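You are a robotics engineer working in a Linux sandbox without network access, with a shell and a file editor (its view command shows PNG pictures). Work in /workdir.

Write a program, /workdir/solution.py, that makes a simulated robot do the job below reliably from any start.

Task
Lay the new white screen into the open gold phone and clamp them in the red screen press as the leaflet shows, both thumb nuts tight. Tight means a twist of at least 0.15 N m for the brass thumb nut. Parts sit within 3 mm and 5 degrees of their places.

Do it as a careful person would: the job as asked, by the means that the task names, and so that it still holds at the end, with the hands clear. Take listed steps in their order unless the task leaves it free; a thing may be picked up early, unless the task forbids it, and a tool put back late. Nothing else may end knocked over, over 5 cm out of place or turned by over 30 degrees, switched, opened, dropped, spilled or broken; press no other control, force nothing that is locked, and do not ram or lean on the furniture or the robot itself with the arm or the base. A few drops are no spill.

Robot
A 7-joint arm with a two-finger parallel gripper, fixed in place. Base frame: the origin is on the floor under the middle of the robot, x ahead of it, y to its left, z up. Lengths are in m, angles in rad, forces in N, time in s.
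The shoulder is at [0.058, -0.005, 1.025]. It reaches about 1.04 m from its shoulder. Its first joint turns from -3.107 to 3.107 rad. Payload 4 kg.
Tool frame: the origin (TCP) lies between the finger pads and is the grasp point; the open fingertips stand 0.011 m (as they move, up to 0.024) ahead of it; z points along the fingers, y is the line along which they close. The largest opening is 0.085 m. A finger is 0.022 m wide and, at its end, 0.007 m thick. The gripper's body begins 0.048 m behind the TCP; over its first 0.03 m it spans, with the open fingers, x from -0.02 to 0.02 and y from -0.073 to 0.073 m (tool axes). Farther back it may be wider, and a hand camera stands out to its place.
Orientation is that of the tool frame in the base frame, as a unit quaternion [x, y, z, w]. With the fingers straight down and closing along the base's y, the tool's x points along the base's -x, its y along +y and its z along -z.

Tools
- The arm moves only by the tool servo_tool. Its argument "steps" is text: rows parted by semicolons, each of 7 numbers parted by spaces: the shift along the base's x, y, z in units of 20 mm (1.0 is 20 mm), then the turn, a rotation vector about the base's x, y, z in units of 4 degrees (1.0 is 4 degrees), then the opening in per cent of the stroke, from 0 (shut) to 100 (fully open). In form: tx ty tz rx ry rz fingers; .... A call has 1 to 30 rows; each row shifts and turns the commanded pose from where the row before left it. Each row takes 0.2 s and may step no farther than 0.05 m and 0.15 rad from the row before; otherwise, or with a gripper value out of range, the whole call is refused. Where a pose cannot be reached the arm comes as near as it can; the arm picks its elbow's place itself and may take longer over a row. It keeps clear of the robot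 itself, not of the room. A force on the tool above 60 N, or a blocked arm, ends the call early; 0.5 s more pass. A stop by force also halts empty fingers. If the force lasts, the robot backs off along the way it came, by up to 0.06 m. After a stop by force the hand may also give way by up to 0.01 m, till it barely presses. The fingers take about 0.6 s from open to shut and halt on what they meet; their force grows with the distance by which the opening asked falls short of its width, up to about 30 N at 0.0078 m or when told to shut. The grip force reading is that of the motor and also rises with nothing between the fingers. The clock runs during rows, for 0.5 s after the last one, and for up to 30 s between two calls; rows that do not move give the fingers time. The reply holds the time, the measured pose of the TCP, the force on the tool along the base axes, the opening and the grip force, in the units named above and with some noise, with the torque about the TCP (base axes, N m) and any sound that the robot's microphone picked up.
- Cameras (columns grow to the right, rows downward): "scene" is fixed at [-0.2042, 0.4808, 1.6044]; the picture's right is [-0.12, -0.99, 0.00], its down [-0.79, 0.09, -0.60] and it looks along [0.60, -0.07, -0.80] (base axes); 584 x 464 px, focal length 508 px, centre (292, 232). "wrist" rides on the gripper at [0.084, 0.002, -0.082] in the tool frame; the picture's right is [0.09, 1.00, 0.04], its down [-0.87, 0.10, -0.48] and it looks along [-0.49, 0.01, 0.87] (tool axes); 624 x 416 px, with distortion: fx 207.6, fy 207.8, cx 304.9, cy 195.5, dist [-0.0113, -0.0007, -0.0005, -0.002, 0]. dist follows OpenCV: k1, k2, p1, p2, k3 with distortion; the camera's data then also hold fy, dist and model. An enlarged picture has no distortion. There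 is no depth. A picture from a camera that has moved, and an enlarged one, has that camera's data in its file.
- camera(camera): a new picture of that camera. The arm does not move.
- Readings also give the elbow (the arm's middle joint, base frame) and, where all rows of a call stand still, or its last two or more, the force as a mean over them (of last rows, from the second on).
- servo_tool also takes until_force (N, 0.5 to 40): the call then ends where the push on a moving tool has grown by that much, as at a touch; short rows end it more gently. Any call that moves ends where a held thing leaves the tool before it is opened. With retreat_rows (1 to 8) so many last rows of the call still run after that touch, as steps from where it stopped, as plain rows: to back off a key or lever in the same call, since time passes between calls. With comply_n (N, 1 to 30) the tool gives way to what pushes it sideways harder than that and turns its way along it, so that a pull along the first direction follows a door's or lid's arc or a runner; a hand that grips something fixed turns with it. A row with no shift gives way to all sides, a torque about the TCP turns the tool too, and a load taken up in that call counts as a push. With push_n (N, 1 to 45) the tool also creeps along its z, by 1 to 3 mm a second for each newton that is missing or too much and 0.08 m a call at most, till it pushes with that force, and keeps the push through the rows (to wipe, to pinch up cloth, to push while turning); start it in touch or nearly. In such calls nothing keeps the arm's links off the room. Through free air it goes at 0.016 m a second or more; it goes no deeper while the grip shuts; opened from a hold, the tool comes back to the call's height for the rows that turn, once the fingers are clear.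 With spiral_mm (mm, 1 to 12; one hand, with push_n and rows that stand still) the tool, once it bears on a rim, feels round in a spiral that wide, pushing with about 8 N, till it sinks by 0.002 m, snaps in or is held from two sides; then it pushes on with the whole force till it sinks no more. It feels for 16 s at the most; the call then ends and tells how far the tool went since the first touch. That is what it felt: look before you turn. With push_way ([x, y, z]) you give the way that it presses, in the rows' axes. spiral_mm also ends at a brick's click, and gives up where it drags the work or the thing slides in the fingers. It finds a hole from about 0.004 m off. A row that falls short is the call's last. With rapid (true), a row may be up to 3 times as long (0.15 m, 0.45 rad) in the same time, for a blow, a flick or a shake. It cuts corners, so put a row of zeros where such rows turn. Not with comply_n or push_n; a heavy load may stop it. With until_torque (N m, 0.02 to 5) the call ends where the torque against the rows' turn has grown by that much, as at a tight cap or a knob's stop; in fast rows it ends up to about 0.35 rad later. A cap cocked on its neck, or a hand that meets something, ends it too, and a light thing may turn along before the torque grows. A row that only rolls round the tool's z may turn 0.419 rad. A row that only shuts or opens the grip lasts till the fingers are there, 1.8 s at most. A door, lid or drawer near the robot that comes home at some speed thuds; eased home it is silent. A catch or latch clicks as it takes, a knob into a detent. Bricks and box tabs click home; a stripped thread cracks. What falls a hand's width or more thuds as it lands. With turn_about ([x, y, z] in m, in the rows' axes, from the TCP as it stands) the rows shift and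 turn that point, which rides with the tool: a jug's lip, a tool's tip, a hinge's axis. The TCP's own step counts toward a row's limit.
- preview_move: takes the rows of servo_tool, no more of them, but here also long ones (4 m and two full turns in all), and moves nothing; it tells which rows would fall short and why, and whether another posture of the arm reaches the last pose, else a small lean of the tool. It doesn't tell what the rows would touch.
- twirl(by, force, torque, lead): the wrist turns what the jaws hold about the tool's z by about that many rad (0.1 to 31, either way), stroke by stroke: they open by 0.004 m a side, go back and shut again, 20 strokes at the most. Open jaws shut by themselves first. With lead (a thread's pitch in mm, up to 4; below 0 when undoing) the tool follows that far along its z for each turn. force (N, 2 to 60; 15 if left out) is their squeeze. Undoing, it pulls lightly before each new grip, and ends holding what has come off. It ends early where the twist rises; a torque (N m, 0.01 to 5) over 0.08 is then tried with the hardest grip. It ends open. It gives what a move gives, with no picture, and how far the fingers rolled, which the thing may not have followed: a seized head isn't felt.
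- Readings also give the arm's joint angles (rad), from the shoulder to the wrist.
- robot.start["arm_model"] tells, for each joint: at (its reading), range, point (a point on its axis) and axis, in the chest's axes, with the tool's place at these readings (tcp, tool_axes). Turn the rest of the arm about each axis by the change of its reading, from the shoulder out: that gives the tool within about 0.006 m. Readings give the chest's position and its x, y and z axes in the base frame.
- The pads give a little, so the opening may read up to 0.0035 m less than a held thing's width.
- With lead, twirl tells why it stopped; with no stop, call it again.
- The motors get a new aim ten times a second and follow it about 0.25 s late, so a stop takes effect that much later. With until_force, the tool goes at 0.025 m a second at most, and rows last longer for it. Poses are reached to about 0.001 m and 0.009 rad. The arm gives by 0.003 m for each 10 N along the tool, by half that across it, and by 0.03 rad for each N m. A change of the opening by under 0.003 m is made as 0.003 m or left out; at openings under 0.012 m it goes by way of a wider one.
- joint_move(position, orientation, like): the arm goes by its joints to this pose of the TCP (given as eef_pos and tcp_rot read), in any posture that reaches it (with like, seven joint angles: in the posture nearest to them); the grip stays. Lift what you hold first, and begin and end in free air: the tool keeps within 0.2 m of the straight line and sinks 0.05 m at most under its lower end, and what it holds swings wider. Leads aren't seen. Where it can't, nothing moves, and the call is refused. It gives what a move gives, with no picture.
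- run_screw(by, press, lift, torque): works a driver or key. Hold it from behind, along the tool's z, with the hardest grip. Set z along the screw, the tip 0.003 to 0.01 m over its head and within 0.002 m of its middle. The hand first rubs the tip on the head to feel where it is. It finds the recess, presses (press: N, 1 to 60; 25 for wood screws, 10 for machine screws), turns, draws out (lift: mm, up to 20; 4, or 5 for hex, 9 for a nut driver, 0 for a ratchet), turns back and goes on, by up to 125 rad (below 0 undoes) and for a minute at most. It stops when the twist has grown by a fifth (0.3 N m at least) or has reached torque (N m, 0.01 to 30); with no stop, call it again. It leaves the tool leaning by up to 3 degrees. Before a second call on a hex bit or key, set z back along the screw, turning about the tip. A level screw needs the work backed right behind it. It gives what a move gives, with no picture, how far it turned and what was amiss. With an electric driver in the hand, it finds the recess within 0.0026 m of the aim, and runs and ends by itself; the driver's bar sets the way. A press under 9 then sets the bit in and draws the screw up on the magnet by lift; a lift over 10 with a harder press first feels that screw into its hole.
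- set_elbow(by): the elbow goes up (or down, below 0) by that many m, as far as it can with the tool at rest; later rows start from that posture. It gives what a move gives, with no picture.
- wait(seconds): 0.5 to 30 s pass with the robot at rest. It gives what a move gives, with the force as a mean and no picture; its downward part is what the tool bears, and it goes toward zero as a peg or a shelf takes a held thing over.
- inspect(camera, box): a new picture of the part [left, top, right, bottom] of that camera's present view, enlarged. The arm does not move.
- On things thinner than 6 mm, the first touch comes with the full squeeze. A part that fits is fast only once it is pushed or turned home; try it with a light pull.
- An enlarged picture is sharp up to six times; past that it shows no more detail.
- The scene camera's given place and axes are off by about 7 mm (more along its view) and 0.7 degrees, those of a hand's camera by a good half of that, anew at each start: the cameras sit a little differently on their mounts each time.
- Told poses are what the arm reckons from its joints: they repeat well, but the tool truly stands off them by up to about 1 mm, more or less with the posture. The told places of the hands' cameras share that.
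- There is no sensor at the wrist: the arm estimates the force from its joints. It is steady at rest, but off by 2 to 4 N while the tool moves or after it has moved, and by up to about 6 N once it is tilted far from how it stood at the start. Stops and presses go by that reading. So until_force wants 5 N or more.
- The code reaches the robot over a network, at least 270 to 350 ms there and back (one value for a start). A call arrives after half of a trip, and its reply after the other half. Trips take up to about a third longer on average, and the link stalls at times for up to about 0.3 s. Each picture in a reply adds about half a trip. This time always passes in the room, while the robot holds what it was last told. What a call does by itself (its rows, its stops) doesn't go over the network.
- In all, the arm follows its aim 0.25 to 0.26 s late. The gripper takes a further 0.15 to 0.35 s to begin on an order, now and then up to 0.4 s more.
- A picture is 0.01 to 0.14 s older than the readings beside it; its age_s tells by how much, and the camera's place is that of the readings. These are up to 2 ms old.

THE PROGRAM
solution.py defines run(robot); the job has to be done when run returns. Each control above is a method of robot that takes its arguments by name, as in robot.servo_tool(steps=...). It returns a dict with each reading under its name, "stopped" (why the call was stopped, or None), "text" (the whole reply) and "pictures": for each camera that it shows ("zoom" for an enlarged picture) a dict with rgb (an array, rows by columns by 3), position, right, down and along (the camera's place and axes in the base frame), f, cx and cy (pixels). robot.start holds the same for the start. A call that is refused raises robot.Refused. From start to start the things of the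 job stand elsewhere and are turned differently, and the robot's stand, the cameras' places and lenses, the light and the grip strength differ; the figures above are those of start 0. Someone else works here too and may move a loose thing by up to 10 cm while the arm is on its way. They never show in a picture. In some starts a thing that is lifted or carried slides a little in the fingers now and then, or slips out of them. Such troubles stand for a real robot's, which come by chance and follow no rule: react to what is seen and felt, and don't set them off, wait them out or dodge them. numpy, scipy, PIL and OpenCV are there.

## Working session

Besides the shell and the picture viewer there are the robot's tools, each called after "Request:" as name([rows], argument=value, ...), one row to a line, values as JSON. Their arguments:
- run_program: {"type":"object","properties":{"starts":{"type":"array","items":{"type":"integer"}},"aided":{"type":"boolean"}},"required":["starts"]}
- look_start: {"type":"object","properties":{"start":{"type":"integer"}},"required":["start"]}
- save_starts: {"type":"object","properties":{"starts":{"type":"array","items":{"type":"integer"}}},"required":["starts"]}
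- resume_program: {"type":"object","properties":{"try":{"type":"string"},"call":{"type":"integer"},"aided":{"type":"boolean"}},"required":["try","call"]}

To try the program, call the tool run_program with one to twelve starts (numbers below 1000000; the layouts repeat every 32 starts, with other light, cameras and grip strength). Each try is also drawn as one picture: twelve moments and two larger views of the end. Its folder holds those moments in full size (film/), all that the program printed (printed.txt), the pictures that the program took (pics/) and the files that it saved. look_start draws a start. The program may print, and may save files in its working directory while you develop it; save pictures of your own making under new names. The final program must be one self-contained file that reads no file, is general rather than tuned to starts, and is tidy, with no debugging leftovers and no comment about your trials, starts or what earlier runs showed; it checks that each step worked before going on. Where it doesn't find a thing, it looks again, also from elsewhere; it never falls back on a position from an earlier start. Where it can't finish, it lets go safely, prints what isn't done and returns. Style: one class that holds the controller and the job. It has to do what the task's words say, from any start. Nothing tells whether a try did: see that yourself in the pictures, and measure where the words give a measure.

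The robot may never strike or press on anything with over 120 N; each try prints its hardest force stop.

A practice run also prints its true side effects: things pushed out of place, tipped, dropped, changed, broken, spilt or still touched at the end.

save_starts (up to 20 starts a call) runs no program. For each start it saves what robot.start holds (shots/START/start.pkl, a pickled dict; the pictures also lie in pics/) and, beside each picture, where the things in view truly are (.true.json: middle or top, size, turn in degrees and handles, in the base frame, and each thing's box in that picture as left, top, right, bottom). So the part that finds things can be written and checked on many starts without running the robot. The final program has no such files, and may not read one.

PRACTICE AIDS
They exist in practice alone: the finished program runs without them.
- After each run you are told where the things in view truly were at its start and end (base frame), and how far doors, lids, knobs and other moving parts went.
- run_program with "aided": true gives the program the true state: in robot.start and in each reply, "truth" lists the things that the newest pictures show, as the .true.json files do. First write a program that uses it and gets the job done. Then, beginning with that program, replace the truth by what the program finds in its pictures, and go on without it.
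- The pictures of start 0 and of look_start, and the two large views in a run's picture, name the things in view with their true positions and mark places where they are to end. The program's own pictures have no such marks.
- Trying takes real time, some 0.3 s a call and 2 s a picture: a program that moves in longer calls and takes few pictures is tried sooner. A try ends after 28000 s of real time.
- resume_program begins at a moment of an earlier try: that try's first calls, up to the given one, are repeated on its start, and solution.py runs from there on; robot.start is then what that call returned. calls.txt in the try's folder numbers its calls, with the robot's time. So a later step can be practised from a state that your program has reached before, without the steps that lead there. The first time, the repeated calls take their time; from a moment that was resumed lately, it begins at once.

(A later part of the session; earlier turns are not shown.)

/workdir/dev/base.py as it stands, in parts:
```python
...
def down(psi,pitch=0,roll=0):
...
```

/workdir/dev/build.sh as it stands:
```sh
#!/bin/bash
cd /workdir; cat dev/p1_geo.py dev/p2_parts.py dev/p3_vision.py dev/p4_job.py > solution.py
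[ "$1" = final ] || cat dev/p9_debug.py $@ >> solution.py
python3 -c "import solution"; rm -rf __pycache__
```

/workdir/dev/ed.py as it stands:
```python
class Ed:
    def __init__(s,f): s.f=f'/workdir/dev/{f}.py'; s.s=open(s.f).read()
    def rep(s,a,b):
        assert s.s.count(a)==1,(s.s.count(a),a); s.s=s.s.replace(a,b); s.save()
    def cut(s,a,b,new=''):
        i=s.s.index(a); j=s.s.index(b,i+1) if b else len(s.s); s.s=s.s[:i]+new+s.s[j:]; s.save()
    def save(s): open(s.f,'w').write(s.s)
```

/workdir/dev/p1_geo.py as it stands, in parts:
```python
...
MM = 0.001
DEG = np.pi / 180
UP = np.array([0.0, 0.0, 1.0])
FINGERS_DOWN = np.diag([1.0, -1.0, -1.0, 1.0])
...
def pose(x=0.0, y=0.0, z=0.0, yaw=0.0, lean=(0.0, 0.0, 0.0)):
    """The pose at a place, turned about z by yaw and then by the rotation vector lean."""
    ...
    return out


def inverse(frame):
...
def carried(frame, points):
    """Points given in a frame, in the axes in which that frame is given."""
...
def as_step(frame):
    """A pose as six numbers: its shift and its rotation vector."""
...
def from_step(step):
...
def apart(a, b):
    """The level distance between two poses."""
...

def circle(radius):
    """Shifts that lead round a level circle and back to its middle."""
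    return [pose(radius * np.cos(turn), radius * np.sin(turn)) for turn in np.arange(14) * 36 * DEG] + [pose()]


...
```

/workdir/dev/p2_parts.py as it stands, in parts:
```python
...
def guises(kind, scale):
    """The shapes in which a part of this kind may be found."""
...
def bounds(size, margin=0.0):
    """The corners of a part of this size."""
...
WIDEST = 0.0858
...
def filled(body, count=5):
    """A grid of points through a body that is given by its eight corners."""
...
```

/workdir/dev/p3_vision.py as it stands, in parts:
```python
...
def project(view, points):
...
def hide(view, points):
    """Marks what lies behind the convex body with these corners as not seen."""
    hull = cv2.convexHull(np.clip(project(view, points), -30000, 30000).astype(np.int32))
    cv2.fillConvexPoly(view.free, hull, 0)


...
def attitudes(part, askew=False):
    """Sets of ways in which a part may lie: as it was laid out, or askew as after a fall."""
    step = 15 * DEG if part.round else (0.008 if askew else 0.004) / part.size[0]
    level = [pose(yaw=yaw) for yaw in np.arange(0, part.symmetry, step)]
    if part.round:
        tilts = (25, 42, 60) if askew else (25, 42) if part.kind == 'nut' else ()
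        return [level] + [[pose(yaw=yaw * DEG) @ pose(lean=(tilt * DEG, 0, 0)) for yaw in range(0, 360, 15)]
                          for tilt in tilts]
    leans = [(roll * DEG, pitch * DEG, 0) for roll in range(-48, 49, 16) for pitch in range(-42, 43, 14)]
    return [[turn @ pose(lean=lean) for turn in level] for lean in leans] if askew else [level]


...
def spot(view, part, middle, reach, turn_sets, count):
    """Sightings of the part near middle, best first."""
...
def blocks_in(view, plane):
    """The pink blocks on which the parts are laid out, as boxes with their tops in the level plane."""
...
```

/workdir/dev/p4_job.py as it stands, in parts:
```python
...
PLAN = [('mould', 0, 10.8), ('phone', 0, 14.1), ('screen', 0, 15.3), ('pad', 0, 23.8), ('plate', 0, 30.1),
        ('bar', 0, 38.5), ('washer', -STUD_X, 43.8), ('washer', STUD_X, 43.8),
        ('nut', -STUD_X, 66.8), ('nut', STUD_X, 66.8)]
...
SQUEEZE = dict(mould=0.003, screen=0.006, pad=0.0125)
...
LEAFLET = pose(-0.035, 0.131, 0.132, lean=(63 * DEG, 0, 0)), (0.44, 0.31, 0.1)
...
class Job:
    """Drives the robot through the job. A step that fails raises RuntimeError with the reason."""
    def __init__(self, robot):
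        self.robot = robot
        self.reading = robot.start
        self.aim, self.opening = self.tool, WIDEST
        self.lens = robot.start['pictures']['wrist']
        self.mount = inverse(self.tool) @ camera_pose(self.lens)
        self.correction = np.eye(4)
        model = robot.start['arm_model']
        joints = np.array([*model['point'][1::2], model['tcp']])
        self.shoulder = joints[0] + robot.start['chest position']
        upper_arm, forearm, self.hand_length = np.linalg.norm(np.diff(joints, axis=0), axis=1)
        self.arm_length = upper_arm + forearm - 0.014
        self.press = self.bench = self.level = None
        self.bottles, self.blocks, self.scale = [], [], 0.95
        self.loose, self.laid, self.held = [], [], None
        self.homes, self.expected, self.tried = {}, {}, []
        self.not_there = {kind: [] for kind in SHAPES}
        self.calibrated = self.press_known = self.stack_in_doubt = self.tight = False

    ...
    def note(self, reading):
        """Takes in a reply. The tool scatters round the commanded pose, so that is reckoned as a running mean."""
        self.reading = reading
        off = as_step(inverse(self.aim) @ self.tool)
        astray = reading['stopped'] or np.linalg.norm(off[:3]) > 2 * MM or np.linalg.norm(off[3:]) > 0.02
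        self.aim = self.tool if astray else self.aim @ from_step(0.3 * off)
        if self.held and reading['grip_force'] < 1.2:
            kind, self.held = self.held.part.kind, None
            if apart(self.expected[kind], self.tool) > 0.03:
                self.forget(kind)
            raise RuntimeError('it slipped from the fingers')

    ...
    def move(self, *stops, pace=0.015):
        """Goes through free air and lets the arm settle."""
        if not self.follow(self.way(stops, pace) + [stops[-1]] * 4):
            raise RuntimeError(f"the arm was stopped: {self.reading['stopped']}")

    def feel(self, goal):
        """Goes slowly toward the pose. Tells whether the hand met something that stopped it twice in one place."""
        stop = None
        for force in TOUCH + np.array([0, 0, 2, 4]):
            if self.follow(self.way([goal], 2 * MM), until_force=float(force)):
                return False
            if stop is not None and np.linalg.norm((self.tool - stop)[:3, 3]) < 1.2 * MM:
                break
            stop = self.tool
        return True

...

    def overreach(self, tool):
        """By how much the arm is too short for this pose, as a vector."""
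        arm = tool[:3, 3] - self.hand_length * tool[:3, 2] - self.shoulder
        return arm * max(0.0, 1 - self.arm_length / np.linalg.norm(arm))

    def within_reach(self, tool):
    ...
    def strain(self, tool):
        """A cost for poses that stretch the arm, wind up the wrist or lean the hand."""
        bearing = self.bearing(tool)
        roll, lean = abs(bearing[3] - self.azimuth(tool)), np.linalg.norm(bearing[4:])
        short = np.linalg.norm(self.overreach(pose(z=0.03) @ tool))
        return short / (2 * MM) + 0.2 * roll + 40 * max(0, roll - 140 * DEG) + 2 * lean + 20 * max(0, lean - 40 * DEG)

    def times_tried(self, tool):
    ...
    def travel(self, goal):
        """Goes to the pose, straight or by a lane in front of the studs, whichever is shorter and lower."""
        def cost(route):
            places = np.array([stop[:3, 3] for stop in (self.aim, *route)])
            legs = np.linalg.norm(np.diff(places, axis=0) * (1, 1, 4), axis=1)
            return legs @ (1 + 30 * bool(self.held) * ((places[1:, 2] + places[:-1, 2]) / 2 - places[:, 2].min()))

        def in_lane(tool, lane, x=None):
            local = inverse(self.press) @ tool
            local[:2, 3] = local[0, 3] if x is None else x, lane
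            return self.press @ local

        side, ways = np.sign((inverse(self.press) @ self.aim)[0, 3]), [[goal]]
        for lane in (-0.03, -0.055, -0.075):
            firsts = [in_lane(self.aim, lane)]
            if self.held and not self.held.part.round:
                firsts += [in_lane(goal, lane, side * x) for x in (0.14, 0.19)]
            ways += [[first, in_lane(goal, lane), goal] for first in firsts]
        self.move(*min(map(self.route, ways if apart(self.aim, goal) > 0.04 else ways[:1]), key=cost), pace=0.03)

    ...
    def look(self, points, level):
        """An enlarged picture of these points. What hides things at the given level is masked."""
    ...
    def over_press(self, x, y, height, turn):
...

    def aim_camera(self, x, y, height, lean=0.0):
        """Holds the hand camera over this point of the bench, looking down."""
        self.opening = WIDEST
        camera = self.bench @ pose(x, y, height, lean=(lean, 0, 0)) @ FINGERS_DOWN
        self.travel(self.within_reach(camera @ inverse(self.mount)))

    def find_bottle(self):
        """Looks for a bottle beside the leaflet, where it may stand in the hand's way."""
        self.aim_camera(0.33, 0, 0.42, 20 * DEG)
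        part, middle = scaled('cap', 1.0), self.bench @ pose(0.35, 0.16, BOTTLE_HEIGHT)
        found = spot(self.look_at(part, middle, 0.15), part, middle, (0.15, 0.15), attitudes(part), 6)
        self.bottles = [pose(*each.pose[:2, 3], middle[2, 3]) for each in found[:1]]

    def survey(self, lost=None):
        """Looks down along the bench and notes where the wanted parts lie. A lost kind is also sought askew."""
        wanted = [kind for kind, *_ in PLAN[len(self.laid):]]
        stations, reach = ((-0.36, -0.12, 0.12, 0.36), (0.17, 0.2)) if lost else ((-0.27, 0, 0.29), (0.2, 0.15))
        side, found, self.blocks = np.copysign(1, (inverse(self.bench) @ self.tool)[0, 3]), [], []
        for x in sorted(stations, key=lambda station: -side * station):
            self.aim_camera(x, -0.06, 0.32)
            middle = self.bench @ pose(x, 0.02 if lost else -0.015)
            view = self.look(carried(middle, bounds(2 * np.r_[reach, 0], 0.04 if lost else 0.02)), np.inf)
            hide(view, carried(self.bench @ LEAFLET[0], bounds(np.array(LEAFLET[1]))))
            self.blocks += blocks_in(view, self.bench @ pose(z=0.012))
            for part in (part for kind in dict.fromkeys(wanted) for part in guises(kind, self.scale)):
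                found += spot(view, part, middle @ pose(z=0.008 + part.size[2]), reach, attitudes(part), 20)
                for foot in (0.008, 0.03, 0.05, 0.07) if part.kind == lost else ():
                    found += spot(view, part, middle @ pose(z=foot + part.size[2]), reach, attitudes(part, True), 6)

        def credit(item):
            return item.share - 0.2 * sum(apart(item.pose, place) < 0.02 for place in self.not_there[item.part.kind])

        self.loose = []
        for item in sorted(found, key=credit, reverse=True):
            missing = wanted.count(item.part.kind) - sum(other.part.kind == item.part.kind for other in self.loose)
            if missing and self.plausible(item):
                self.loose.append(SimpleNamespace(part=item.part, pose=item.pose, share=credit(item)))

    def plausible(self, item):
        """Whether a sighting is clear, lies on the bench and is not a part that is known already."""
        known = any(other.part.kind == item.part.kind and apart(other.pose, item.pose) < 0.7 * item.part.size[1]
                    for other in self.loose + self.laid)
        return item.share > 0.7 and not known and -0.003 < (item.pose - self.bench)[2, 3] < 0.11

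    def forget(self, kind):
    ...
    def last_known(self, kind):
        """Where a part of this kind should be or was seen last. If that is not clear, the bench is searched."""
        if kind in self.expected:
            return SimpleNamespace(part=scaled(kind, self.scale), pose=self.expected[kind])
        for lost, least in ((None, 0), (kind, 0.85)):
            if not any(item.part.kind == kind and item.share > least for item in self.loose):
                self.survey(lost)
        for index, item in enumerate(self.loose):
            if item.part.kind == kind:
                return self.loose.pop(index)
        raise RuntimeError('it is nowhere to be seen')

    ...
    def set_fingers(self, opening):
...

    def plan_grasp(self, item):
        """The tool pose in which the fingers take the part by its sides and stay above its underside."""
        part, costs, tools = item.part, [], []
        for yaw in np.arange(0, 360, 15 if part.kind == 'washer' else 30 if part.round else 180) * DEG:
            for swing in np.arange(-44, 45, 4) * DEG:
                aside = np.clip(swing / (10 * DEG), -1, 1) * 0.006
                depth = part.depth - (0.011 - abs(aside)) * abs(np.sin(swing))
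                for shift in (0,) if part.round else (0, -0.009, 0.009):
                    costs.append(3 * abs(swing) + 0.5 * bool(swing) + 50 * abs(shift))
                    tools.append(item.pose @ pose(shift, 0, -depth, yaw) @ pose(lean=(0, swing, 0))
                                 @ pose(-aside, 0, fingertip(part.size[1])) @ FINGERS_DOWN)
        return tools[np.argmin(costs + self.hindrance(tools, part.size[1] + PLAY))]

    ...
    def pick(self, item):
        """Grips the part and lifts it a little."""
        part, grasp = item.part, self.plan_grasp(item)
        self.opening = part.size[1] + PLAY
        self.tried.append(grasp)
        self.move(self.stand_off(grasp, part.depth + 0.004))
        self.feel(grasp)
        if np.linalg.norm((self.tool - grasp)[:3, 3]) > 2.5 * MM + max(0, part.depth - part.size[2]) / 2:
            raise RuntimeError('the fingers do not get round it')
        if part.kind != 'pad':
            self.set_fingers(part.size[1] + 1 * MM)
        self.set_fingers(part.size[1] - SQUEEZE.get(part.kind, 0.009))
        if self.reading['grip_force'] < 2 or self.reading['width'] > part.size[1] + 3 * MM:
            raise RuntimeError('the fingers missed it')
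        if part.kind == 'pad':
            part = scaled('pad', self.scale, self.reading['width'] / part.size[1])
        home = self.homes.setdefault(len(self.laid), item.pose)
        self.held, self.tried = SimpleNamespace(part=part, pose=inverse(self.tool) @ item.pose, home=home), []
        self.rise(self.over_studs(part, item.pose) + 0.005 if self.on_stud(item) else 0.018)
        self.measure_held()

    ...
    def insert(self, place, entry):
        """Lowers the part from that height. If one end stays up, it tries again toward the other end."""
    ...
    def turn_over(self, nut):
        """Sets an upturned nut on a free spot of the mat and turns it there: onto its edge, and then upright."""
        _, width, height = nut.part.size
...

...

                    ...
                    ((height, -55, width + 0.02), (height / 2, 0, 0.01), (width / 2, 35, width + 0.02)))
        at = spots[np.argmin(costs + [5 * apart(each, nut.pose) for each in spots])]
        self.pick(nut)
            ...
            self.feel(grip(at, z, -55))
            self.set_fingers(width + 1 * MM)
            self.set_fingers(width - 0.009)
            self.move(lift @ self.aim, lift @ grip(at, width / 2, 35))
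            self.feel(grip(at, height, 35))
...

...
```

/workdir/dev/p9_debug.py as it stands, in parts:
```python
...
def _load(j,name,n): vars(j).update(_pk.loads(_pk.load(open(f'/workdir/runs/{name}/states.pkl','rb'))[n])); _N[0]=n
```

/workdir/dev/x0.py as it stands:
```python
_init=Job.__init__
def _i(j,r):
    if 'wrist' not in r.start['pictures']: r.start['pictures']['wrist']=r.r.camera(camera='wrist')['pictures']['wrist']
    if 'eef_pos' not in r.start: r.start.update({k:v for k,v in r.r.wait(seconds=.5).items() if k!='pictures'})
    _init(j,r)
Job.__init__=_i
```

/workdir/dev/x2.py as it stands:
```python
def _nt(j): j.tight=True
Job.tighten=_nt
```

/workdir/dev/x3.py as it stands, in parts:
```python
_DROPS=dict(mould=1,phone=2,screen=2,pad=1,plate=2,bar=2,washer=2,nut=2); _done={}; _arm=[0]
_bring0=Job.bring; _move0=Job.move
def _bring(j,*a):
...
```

```bash
cd /workdir; cat > /tmp/e.py <<'E'
import sys; sys.path.insert(0,'/workdir/dev')
from ed import Ed
Ed('p3_vision').rep("tilts = (25, 42, 60) if askew","tilts = (25, 42, 60, 75, 90) if askew")
e=Ed('p4_job')
e.rep("self.homes, self.expected, self.tried = {}, {}, []","self.homes, self.expected, self.tried, self.unreached = {}, {}, [], []")
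e.rep('''            raise RuntimeError(f"the arm was stopped: {self.reading['stopped']}")
''','''            raise RuntimeError(f"the arm was stopped: {self.reading['stopped']}")
        if not close_to(self.tool, stops[-1], 0.01, 5 * DEG):
            self.unreached.append(stops[-1])
            raise RuntimeError('the arm does not reach there')
''')
e.rep('''        off = as_step(inverse(self.aim) @ self.tool)
        astray = reading['stopped'] or np.linalg.norm(off[:3]) > 2 * MM or np.linalg.norm(off[3:]) > 0.02
        self.aim = self.tool if astray else self.aim @ from_step(0.3 * off)
''','''        astray = reading['stopped'] or not close_to(self.tool, self.aim, 2 * MM, 0.02)
        self.aim = self.tool if astray else self.aim @ from_step(0.3 * as_step(inverse(self.aim) @ self.tool))
''')
e.rep("np.linalg.norm((self.tool - stop)[:3, 3]) < 1.2 * MM:","close_to(self.tool, stop, 1.2 * MM):")
e.rep("if np.linalg.norm((self.tool - grasp)[:3, 3]) > 2.5 * MM + max(0, part.depth - part.size[2]) / 2:","if not close_to(self.tool, grasp, 2.5 * MM + max(0, part.depth - part.size[2]) / 2):")
Ed('p1_geo').rep("def circle(radius)",'''def close_to(a, b, distance, angle=np.pi):
    step = as_step(inverse(a) @ b)
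    return np.linalg.norm(step[:3]) <= distance and np.linalg.norm(step[3:]) <= angle


def circle(radius)''')
e.rep('''        """A cost for poses that stretch the arm, wind up the wrist or lean the hand."""''','''        """A cost for poses that stretch the arm, wind up the wrist, lean the hand or have proved out of reach."""''')
e.rep('''        short = np.linalg.norm(self.overreach(pose(z=0.03) @ tool))
''','''        short = np.linalg.norm(self.overreach(pose(z=0.03) @ tool))
        short += 0.01 * sum(close_to(tool, old, 0.1, 30 * DEG) for old in self.unreached)
''')
e.rep("    def overreach(self",'''    def lift_elbow(self):
        """Brings the elbow back up if it has swung out to the side, which costs the wrist its range."""
        arm = self.tool[:3, 3] - self.hand_length * self.tool[:3, 2] - self.shoulder
        across = np.eye(3) - np.outer(arm, arm) / (arm @ arm)
        elbow = across @ (self.reading['elbow'] - self.shoulder)
        highest = np.linalg.norm(elbow) * np.linalg.norm(across @ UP)
        if highest - elbow[2] > max(0.01, 0.15 * highest):
            self.note(self.robot.set_elbow(by=float(highest - elbow[2])))

    def overreach(self''')
e.rep("        side, ways = np.sign(","        self.lift_elbow()\n        side, ways = np.sign(")
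e.cut("    def aim_camera(self","    def find_bottle",'''    def camera_over(self, x, y, height, lean=0.0):
        """The tool pose that holds the hand camera over this point of the bench, looking down."""
        camera = self.bench @ pose(x, y, height, lean=(lean, 0, 0)) @ FINGERS_DOWN
        return self.within_reach(camera @ inverse(self.mount))

''')
e.rep("        self.aim_camera(0.33, 0, 0.42, 20 * DEG)\n","        self.travel(self.camera_over(0.33, 0, 0.42, 20 * DEG))\n")
e.cut("    def survey(self","    def plausible",'''    def lookouts(self, effort):
        """Tool poses, each with the middle and the reach of a patch of the bench. The last effort looks aslant."""
        side = np.copysign(1, (inverse(self.bench) @ self.tool)[0, 3])
        if effort == 0:
            places = side * np.linspace(0.28, -0.28, 3)
            return [(self.camera_over(x, -0.06, 0.32), (x, -0.015), (0.2, 0.15)) for x in places]
        if effort == 1:
            places = side * np.linspace(0.36, -0.36, 4)
            return [(self.camera_over(x, -0.06, 0.32), (x, 0.02), (0.17, 0.2)) for x in places]
        return [(self.over_press(x, -0.17, 0.09, turn), (x, -0.04), (0.13, 0.13))
                for turn, way in ((0, side), (180, -side)) for x in way * np.linspace(0.32, -0.32, 5)]

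    def credit(self, item):
        """How far a sighting is to be trusted, given the places where such a part was sought in vain."""
        return item.share - 0.15 * sum(apart(item.pose, place) < 0.02 for place in self.not_there[item.part.kind])

    def survey(self, lost, effort):
        """Looks along the bench and notes where the wanted parts lie. With effort the lost kind is sought askew."""
        wanted = [kind for kind, *_ in PLAN[len(self.laid):]]
        found, blocks, self.opening = list(self.loose) if effort else [], [], WIDEST
        for tool, place, reach in self.lookouts(effort):
            self.travel(tool)
            middle = self.bench @ pose(*place)
            view = self.look(carried(middle, bounds(2 * np.r_[reach, 0], 0.04 if effort else 0.02)), np.inf)
            hide(view, carried(self.bench @ LEAFLET[0], bounds(np.array(LEAFLET[1]))))
            blocks += blocks_in(view, self.bench @ pose(z=0.012))
            for kind, foot in product([lost], (0.008, 0.03, 0.05, 0.07)) if effort else product(set(wanted), [0.008]):
                for part in guises(kind, self.scale):
                    plane = middle @ pose(z=foot + part.size[2])
                    found += spot(view, part, plane, reach, attitudes(part, effort > 0), 6 if effort else 20)
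        self.loose, self.blocks = [], self.blocks if effort else blocks
        for item in sorted(found, key=self.credit, reverse=True):
            missing = wanted.count(item.part.kind) - sum(other.part.kind == item.part.kind for other in self.loose)
            if missing and self.plausible(item):
                self.loose.append(item)

''')
e.rep('''        for lost, least in ((None, 0), (kind, 0.85)):
            if not any(item.part.kind == kind and item.share > least for item in self.loose):
                self.survey(lost)
''','''        for effort, least in enumerate((0, 0.85, 0.8)):
            if not any(item.part.kind == kind and self.credit(item) > least for item in self.loose):
                self.survey(kind, effort)
''')
e.rep("costs.append(3 * abs(swing) + 0.5 * bool(swing) + 50 * abs(shift))","costs.append(3 * abs(swing) + 0.5 * bool(swing) + 50 * abs(shift) + 30 * max(0, swing - 24 * DEG))")
e.rep('''        """The tool pose in which the fingers take the part by its sides and stay above its underside."""''','''        """The tool pose that takes the part by its sides, above its underside and with its top in view."""''')
e.cut("        if part.kind != 'pad':\n            self.set_fingers(part.size[1] + 1","        if part.kind == 'pad':\n            part = scaled","        self.close_on(part)\n")
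e.rep("    def plan_grasp(self",'''    def close_on(self, part):
        """Shuts the fingers on a part: gently on a hard one, and in one firm go on the foam."""
        if part.kind != 'pad':
            self.set_fingers(part.size[1] + 1 * MM)
        self.set_fingers(part.size[1] - SQUEEZE.get(part.kind, 0.009))
        if self.reading['grip_force'] < 2 or self.reading['width'] > part.size[1] + 3 * MM:
            raise RuntimeError('the fingers missed it')

    def plan_grasp(self''')
e.rep('''            self.set_fingers(width + 1 * MM)
            self.set_fingers(width - 0.009)
''','''            self.close_on(nut.part)
''')
e.rep("at = spots[np.argmin(costs + [5 * apart(each, nut.pose) for each in spots])]","at = spots[np.argmin(costs + [3 * apart(each, nut.pose) for each in spots])]")
v=Ed('p3_vision')
v.rep('''    hull = cv2.convexHull(np.clip(project(view, points), -30000, 30000).astype(np.int32))
    cv2.fillConvexPoly(view.free, hull, 0)
''','''    points = filled(points, 9)
    ahead = points[carried(inverse(view.pose), points)[:, 2] > 5 * MM]
    if len(ahead):
        cv2.fillConvexPoly(view.free, cv2.convexHull(np.clip(project(view, ahead), -30000, 30000).astype(np.int32)), 0)
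''')
x=Ed('x3'); x.s=x.s.replace('Job.bring','Job.put'); x.save()
E
python3 /tmp/e.py; head -3 runs/037_start19/calls.txt; tail -1 runs/037_start19/calls.txt
cat > dev/x1.py <<'E'
TRIES=20; _DROPS['nut']=6
_run0=Job.run
def _x(j):
    _load(j,'037_start19',689); j.aim=j.tool; _N[0]=710
    j.not_there['nut']=[]; j.forget('nut'); _run0(j)
Job.run=_x
E
dev/build.sh dev/x0.py dev/x2.py dev/x3.py dev/x1.py
```

```text
1 0.2 s camera
2 6.3 s servo_tool
3 6.6 s inspect
969 2415.4 s camera
```

```bash
cd /workdir; ls; ls dev; cat dev/build.sh; cat dev/x0.py dev/x1.py dev/x2.py dev/x3.py; wc -l dev/p*.py
```

```text
dev
pics
runs
shots
solution.py
start0
v
ba.py
base.py
bias.py
brief.sh
build.sh
cal.pkl
ed.py
jt.py
lg.sh
mont.py
off.py
p1_geo.py
p2_parts.py
p3_old.py
p3_vision.py
p4_job.py
p4_old.py
p9_debug.py
pads.py
press.pkl
reg.py
rel.py
show.py
sl.py
t1.py
t2.py
t3.py
t4.py
t5.py
tr.py
tt.py
util.py
x0.py
x1.py
x2.py
x3.py
#!/bin/bash
cd /workdir; cat dev/p1_geo.py dev/p2_parts.py dev/p3_vision.py dev/p4_job.py > solution.py
[ "$1" = final ] || cat dev/p9_debug.py $@ >> solution.py
python3 -c "import solution"; rm -rf __pycache__
_init=Job.__init__
def _i(j,r):
    if 'wrist' not in r.start['pictures']: r.start['pictures']['wrist']=r.r.camera(camera='wrist')['pictures']['wrist']
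    if 'eef_pos' not in r.start: r.start.update({k:v for k,v in r.r.wait(seconds=.5).items() if k!='pictures'})
    _init(j,r)
Job.__init__=_i
TRIES=20; _DROPS['nut']=6
_run0=Job.run
def _x(j):
    _load(j,'037_start19',689); j.aim=j.tool; _N[0]=710
    j.not_there['nut']=[]; j.forget('nut'); _run0(j)
Job.run=_x
def _nt(j): j.tight=True
Job.tighten=_nt
_DROPS=dict(mould=1,phone=2,screen=2,pad=1,plate=2,bar=2,washer=2,nut=2); _done={}; _arm=[0]
_bring0=Job.put; _move0=Job.move
def _bring(j,*a):
    n=len(j.laid)
    if _done.get(n,0)<_DROPS.get(j.held.part.kind,0): _done[n]=_done.get(n,0)+1; _arm[0]=1
    return _bring0(j,*a)
def _move(j,*stops,pace=.015):
    if not _arm[0]: return _move0(j,*stops,pace=pace)
    _arm[0]=0; poses=j.way(stops,pace)+[stops[-1]]*3; rng=np.random.default_rng(int(abs(j.tool.sum())*1e7)); cut=int(rng.integers(1,min(28,len(poses)-1))); rows=[]
    for i,goal in enumerate(poses[:cut+2]):
        if i==cut: j.opening=scaled(j.held.part.kind,j.scale).size[1]+.003; _log('DROP',j.held.part.kind,_rel(j,goal@j.held.pose))
        rows.append(' '.join(f'{x:.4f}' for x in (*(goal-j.aim)[:3,3]/.02,*as_step(goal@inverse(j.aim))[3:]/(4*DEG),100*j.opening/WIDEST))); j.aim=goal
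    j.note(j.robot.servo_tool(steps='; '.join(rows))); j.follow([j.aim]*3); raise RuntimeError('drop did not take')
Job.put=_bring; Job.move=_move
    90 dev/p1_geo.py
   168 dev/p2_parts.py
   203 dev/p3_old.py
   229 dev/p3_vision.py
   839 dev/p4_job.py
   654 dev/p4_old.py
    71 dev/p9_debug.py
    15 dev/pads.py
  2269 total
```

```bash
cd /workdir; cat dev/p1_geo.py dev/p2_parts.py
```

```text
"""Lays the new screen into the open phone and clamps both in the screen press.

The hand camera is calibrated on the press. Every part is then found by its outline, measured again in
the fingers, laid in its place by touch and looked at once more before the next one is fetched.

Poses are 4 x 4 matrices. A part's frame has its origin in the middle of its top face, x along its
length and z up. The press's frame lies on its base, x to the right and y toward the leaflet.
"""
import re
from contextlib import suppress
from itertools import product
from types import SimpleNamespace

import cv2
import numpy as np
from scipy import fft, ndimage
from scipy.optimize import least_squares
from scipy.spatial.transform import Rotation

MM = 0.001
DEG = np.pi / 180
UP = np.array([0.0, 0.0, 1.0])
FINGERS_DOWN = np.diag([1.0, -1.0, -1.0, 1.0])


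# ---------------------------------------------------------------------------------------- geometry

def pose(x=0.0, y=0.0, z=0.0, yaw=0.0, lean=(0.0, 0.0, 0.0)):
    """The pose at a place, turned about z by yaw and then by the rotation vector lean."""
    out = np.eye(4)
    out[:3, :3] = cv2.Rodrigues(np.array(lean, float))[0] @ cv2.Rodrigues(UP * yaw)[0]
    out[:3, 3] = x, y, z
    return out


def inverse(frame):
    return np.linalg.inv(frame)


def carried(frame, points):
    """Points given in a frame, in the axes in which that frame is given."""
    return np.asarray(points, float) @ frame[:3, :3].T + frame[:3, 3]


def as_step(frame):
    """A pose as six numbers: its shift and its rotation vector."""
    return np.r_[frame[:3, 3], Rotation.from_matrix(frame[:3, :3]).as_rotvec()]


def from_step(step):
    return pose(*step[:3], lean=step[3:6])


def yaw_of(frame):
    return np.arctan2(frame[1, 0], frame[0, 0])


def tilt_of(frame):
    return np.arccos(np.clip(frame[2, 2], -1, 1))


def lean_of(axis):
    """The rotation vector that takes the vertical to this axis by the shortest way."""
    about = np.cross(UP, axis)
    return about / max(np.linalg.norm(about), 1e-9) * np.arccos(np.clip(axis[2], -1, 1))


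def wrapped(angle, period=2 * np.pi):
    return (angle + period / 2) % period - period / 2


def apart(a, b):
    """The level distance between two poses."""
    return np.linalg.norm(a[:2, 3] - b[:2, 3])


def close_to(a, b, distance, angle=np.pi):
    step = as_step(inverse(a) @ b)
    return np.linalg.norm(step[:3]) <= distance and np.linalg.norm(step[3:]) <= angle


def circle(radius):
    """Shifts that lead round a level circle and back to its middle."""
    return [pose(radius * np.cos(turn), radius * np.sin(turn)) for turn in np.arange(14) * 36 * DEG] + [pose()]


def corners(low, high):
    return np.array([[x, y, z] for x in (low[0], high[0]) for y in (low[1], high[1]) for z in (low[2], high[2])])


# ------------------------------------------------------------------------------- shapes of the parts

# How the colour inside an edge differs from that outside it; ANY takes every change of colour.
ANY, LIGHT, DARK = (0, 0, 0), (0.58, 0.58, 0.58), (-0.58, -0.58, -0.58)
RED, GREEN, BLUE, YELLOW = (0.8, -0.6, 0), (-0.6, 0.8, 0), (-0.6, 0, 0.8), (0.3, 0.6, -0.7)
STEEL, SHADED_BLUE = (-0.2, 0.7, 0.7), (-0.6, -0.55, 0.55)
# The angles from which an edge shows, from straight above it toward the side that its wall faces.
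ALWAYS, FACING, AVERTED = (-90, 90), (0, 90), (-90, 0)


def edge(start, end, z, colour, shows=ALWAYS, spacing=2.0):
    """Points along a level edge that has the inside on its left: place, outward normal, colour, shows."""
    start, end = np.array(start, float), np.array(end, float)
    length = np.linalg.norm(end - start)
    count = max(1, round(length / spacing))
    along = (end - start) / length
    return np.array([[*(start + (end - start) * (i + 0.5) / count), z, along[1], -along[0], 0, *colour, *shows]
                     for i in range(count)])


def rails(length, width, z, colour, shows=ALWAYS, x=0.0):
    """The long sides of a rectangle."""
    a, b = length / 2, width / 2
    return np.vstack([edge((x - a, -b), (x + a, -b), z, colour, shows, 3.0),
                      edge((x + a, b), (x - a, b), z, colour, shows, 3.0)])


def ends(length, width, z, colour, shows=ALWAYS, x=0.0):
    """The short sides of a rectangle."""
    a, b = length / 2, width / 2
    return np.vstack([edge((x + a, -b), (x + a, b), z, colour, shows, 1.5),
                      edge((x - a, b), (x - a, -b), z, colour, shows, 1.5)])


def oblong(length, width, corner, z, colour, shows=ALWAYS, x=0.0, gap=0.0):
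    """The straight stretches of a rectangle with rounded corners, and with a gap in its long sides."""
    points = np.vstack([rails(length - 2 * corner, width, z, colour, shows, x),
                        ends(length, width - 2 * corner, z, colour, shows, x)])
    return points[abs(points[:, 0]) >= gap / 2]


def ring(across, z, colour, shows=ALWAYS, x=0.0, sides=24):
    """A regular polygon, given its width across the flats."""
    turns = (np.arange(sides + 1) + 0.5) * 2 * np.pi / sides
    points = np.c_[np.cos(turns), np.sin(turns)] * across / 2 / np.cos(np.pi / sides) + (x, 0)
    return np.vstack([edge(a, b, z, colour, shows, 3.0) for a, b in zip(points, points[1:])])


def hollow(points):
    """The same edge as the rim of a hole or a pocket."""
    return points * (1, 1, 1, -1, -1, -1, 1, 1, 1, 1, 1)


def shape(name, size, depth, symmetry, colour, outline, detail=()):
    """A part in mm. The outline finds it, the detail helps to place it, and it is gripped down to depth."""
    return dict(name=name, size=size, depth=depth, symmetry=symmetry * DEG, colour=colour,
                outline=np.vstack(outline), edges=np.vstack([*outline, *detail]))


STUD_X, STUD_TOP = 86.3, 64.0
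SHAPES = dict(
    press=shape('screen press', (200, 94.6, 14), 0, 180, 'red',
                [oblong(200, 94.6, 3, -0.3, RED, AVERTED), oblong(200, 94.6, 3, -9.5, RED, FACING)],
                [oblong(144.55, 69.8, 4, 3.8, STEEL, gap=100),
                 hollow(oblong(138, 63.5, 4, 2.3, STEEL, FACING, gap=100)),
                 hollow(oblong(140.3, 65.4, 4, 3.7, STEEL, AVERTED, gap=100)),
                 ring(6.3, STUD_TOP, LIGHT, x=-STUD_X), ring(6.3, STUD_TOP, LIGHT, x=STUD_X)]),
    mould=shape('silicone mould', (136.8, 62.2, 10.2), 10.3, 180, 'green',
                [rails(38, 62.2, 0, GREEN, x=-44), rails(38, 62.2, 0, GREEN, x=44), rails(40, 62.2, -4, GREEN),
                 ends(129, 54, 0, GREEN, (-90, -43)), ends(136.7, 54, -4, GREEN, (-43, 0)),
                 ends(136.7, 54, -6, GREEN, FACING)]),
    phone=shape('gold phone', (124.4, 57.2, 7.4), 6.0, 360, 'framed',
                [rails(108, 57.2, -0.3, ANY), oblong(64.7, 41.7, 2, -0.8, DARK, x=-10.4),
                 oblong(29.2, 45.9, 4, -0.8, DARK, x=40.85), oblong(10.3, 42, 3, -0.8, DARK, x=-51.25)]),
    screen=shape('new screen', (120.8, 53.6, 2.7), 5.0, 180, 'framed',
                 [oblong(120.8, 53.6, 7, 0, LIGHT), oblong(100.6, 49.2, 1, 0, DARK)]),
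    pad=shape('foam pad', (124.5, 57.1, 8.3), 7.4, 180, 'blue',
              [oblong(124.5, 57.1, 7, -0.4, BLUE, AVERTED), oblong(124.5, 57.1, 7, -8.3, SHADED_BLUE, FACING)],
              [oblong(124.5, 57.1, 7, 0, BLUE, (7, 90))]),
    plate=shape('pressure plate', (128.7, 59, 6.3), 6.5, 180, 'silver', [oblong(128.7, 59, 6, -0.6, ANY)]),
    bar=shape('cross bar', (199.6, 25.2, 8.4), 6.9, 180, 'yellow',
              [oblong(199.6, 25.2, 2, 0, YELLOW), ring(9.7, 0, DARK, x=-STUD_X), ring(9.7, 0, DARK, x=STUD_X)]),
    washer=shape('washer', (23.1, 23.1, 5.2), 5.2, 15, 'white',
                 [ring(23.1, 0, ANY, (-90, 12), sides=36), ring(23.1, -5.2, ANY, (12, 90), sides=36),
                  ring(9.5, 0, ANY)], [ring(23.1, 0, ANY, (12, 90))]),
    nut=shape('thumb nut', (28.4, 28.4, 14.7), 7.5, 30, 'brass',
              [ring(28.4, 0, ANY, sides=12), ring(28.4, -9.8, ANY, (12, 90), sides=12), ring(9, 0, ANY)]),
    upturned_nut=shape('thumb nut', (28.4, 28.4, 9.8), 7.5, 30, 'brass',
                       [ring(28.4, 0, ANY, (-55, 90), sides=12), ring(28.4, -9.8, ANY, (12, 90), sides=12),
                        ring(9, 4.9, ANY)], [ring(16.6, 4.9, ANY, (8, 90))]),
    cap=shape('bottle cap', (37.3, 37.3, 16), 0, 15, 'blue',
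              [ring(37.3, 0, BLUE, AVERTED), ring(37.3, -16, BLUE, FACING)]),
)


def scaled(key, scale, squashed=1.0):
    """The part of this shape in metres, for a kit of the given scale and squashed to this share of its width."""
    kind = key.split('_')[-1]
    part = SimpleNamespace(kind=kind, upturned=key != kind, round=kind in ('washer', 'nut', 'cap'), **SHAPES[key])
    unit = np.r_[np.array([1, squashed, 1]) * scale * MM, np.ones(8)]
    part.size, part.depth = part.size * unit[:3], part.depth * scale * MM
    part.outline, part.edges = part.outline * unit, part.edges * unit
    return part


def guises(kind, scale):
    """The shapes in which a part of this kind may be found."""
    return [scaled(key, scale) for key in SHAPES if key.endswith(kind)]


def bounds(size, margin=0.0):
    """The corners of a part of this size."""
    return corners(-size * (0.5, 0.5, 1) - margin, size * (0.5, 0.5, 0) + margin)


def gap_to(frame, size, points):
    """How far the points lie outside a box, which is given like a part. Below zero they lie inside."""
    beyond = abs(carried(inverse(frame), points) + UP * size[2] / 2) - np.asarray(size) / 2
    return np.linalg.norm(np.maximum(beyond, 0), axis=-1) + np.minimum(beyond.max(axis=-1), 0)


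def alike(part, frame):
    """The poses in which the part lies just as it does in this one."""
    return [frame @ pose(yaw=turn) for turn in np.arange(0, 2 * np.pi - 1e-6, part.symmetry)]


def deviation(part, frame, wanted):
    """How far and by what angle a part is from a wanted pose."""
    angle = min(np.linalg.norm(as_step(inverse(wanted) @ twin)[3:]) for twin in alike(part, frame))
    return np.linalg.norm((frame - wanted)[:3, 3]), tilt_of(inverse(wanted) @ frame) if part.round else angle


# ------------------------------------------------------------------------------- shape of the gripper

WIDEST = 0.0858


def fingertip(opening):
    """How far the fingertips stand ahead of the TCP at this opening."""
    return np.sqrt(0.0565 ** 2 - (opening / 2 - 0.006) ** 2) - 0.0321


def fingers(opening, margin=0.0):
    """The fingers and their linkage as convex bodies in the tool's frame."""
    tip, inner = fingertip(opening) + margin, opening / 2 - margin
    outer, side = opening / 2 + 0.007 + margin, 0.011 + margin
    pad = corners((-side, inner, tip - 0.007), (side, outer, tip))
    finger = corners((-side, inner, tip - 0.036), (side, outer + 0.006, tip - 0.006))
    knuckle = corners((-side - 0.003, inner, tip - 0.05), (side + 0.003, outer + 0.008, tip - 0.034))
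    knuckle[[2, 6], 1] += 0.018
    linkage = corners((-side - 0.009, 0, -0.085), (side + 0.009, outer + 0.026, tip - 0.05))
    linkage[[2, 6], 1], linkage[[1, 5], 1] = 0.073, inner
    return [piece * (1, way, 1) for piece in (pad, finger, knuckle, linkage) for way in (-1, 1)]


def wrist(lens):
    """The gripper's body, the camera with its bracket and the wrist's lug as bodies in the tool's frame."""
    return [corners((-0.042, -0.04, -0.2), (0.037, 0.04, -0.085)),
            corners((-0.045, -0.02, -0.04), (0.01, 0.02, 0.002)) + lens,
            corners((0.03, -0.046, -0.172), (0.067, 0.046, -0.147))]


def filled(body, count=5):
    """A grid of points through a body that is given by its eight corners."""
    blend = np.linspace((1, 0), (0, 1), count)
    return np.einsum('ai,bj,ck,ijkn->abcn', blend, blend, blend, body.reshape(2, 2, 2, 3)).reshape(-1, 3)
```

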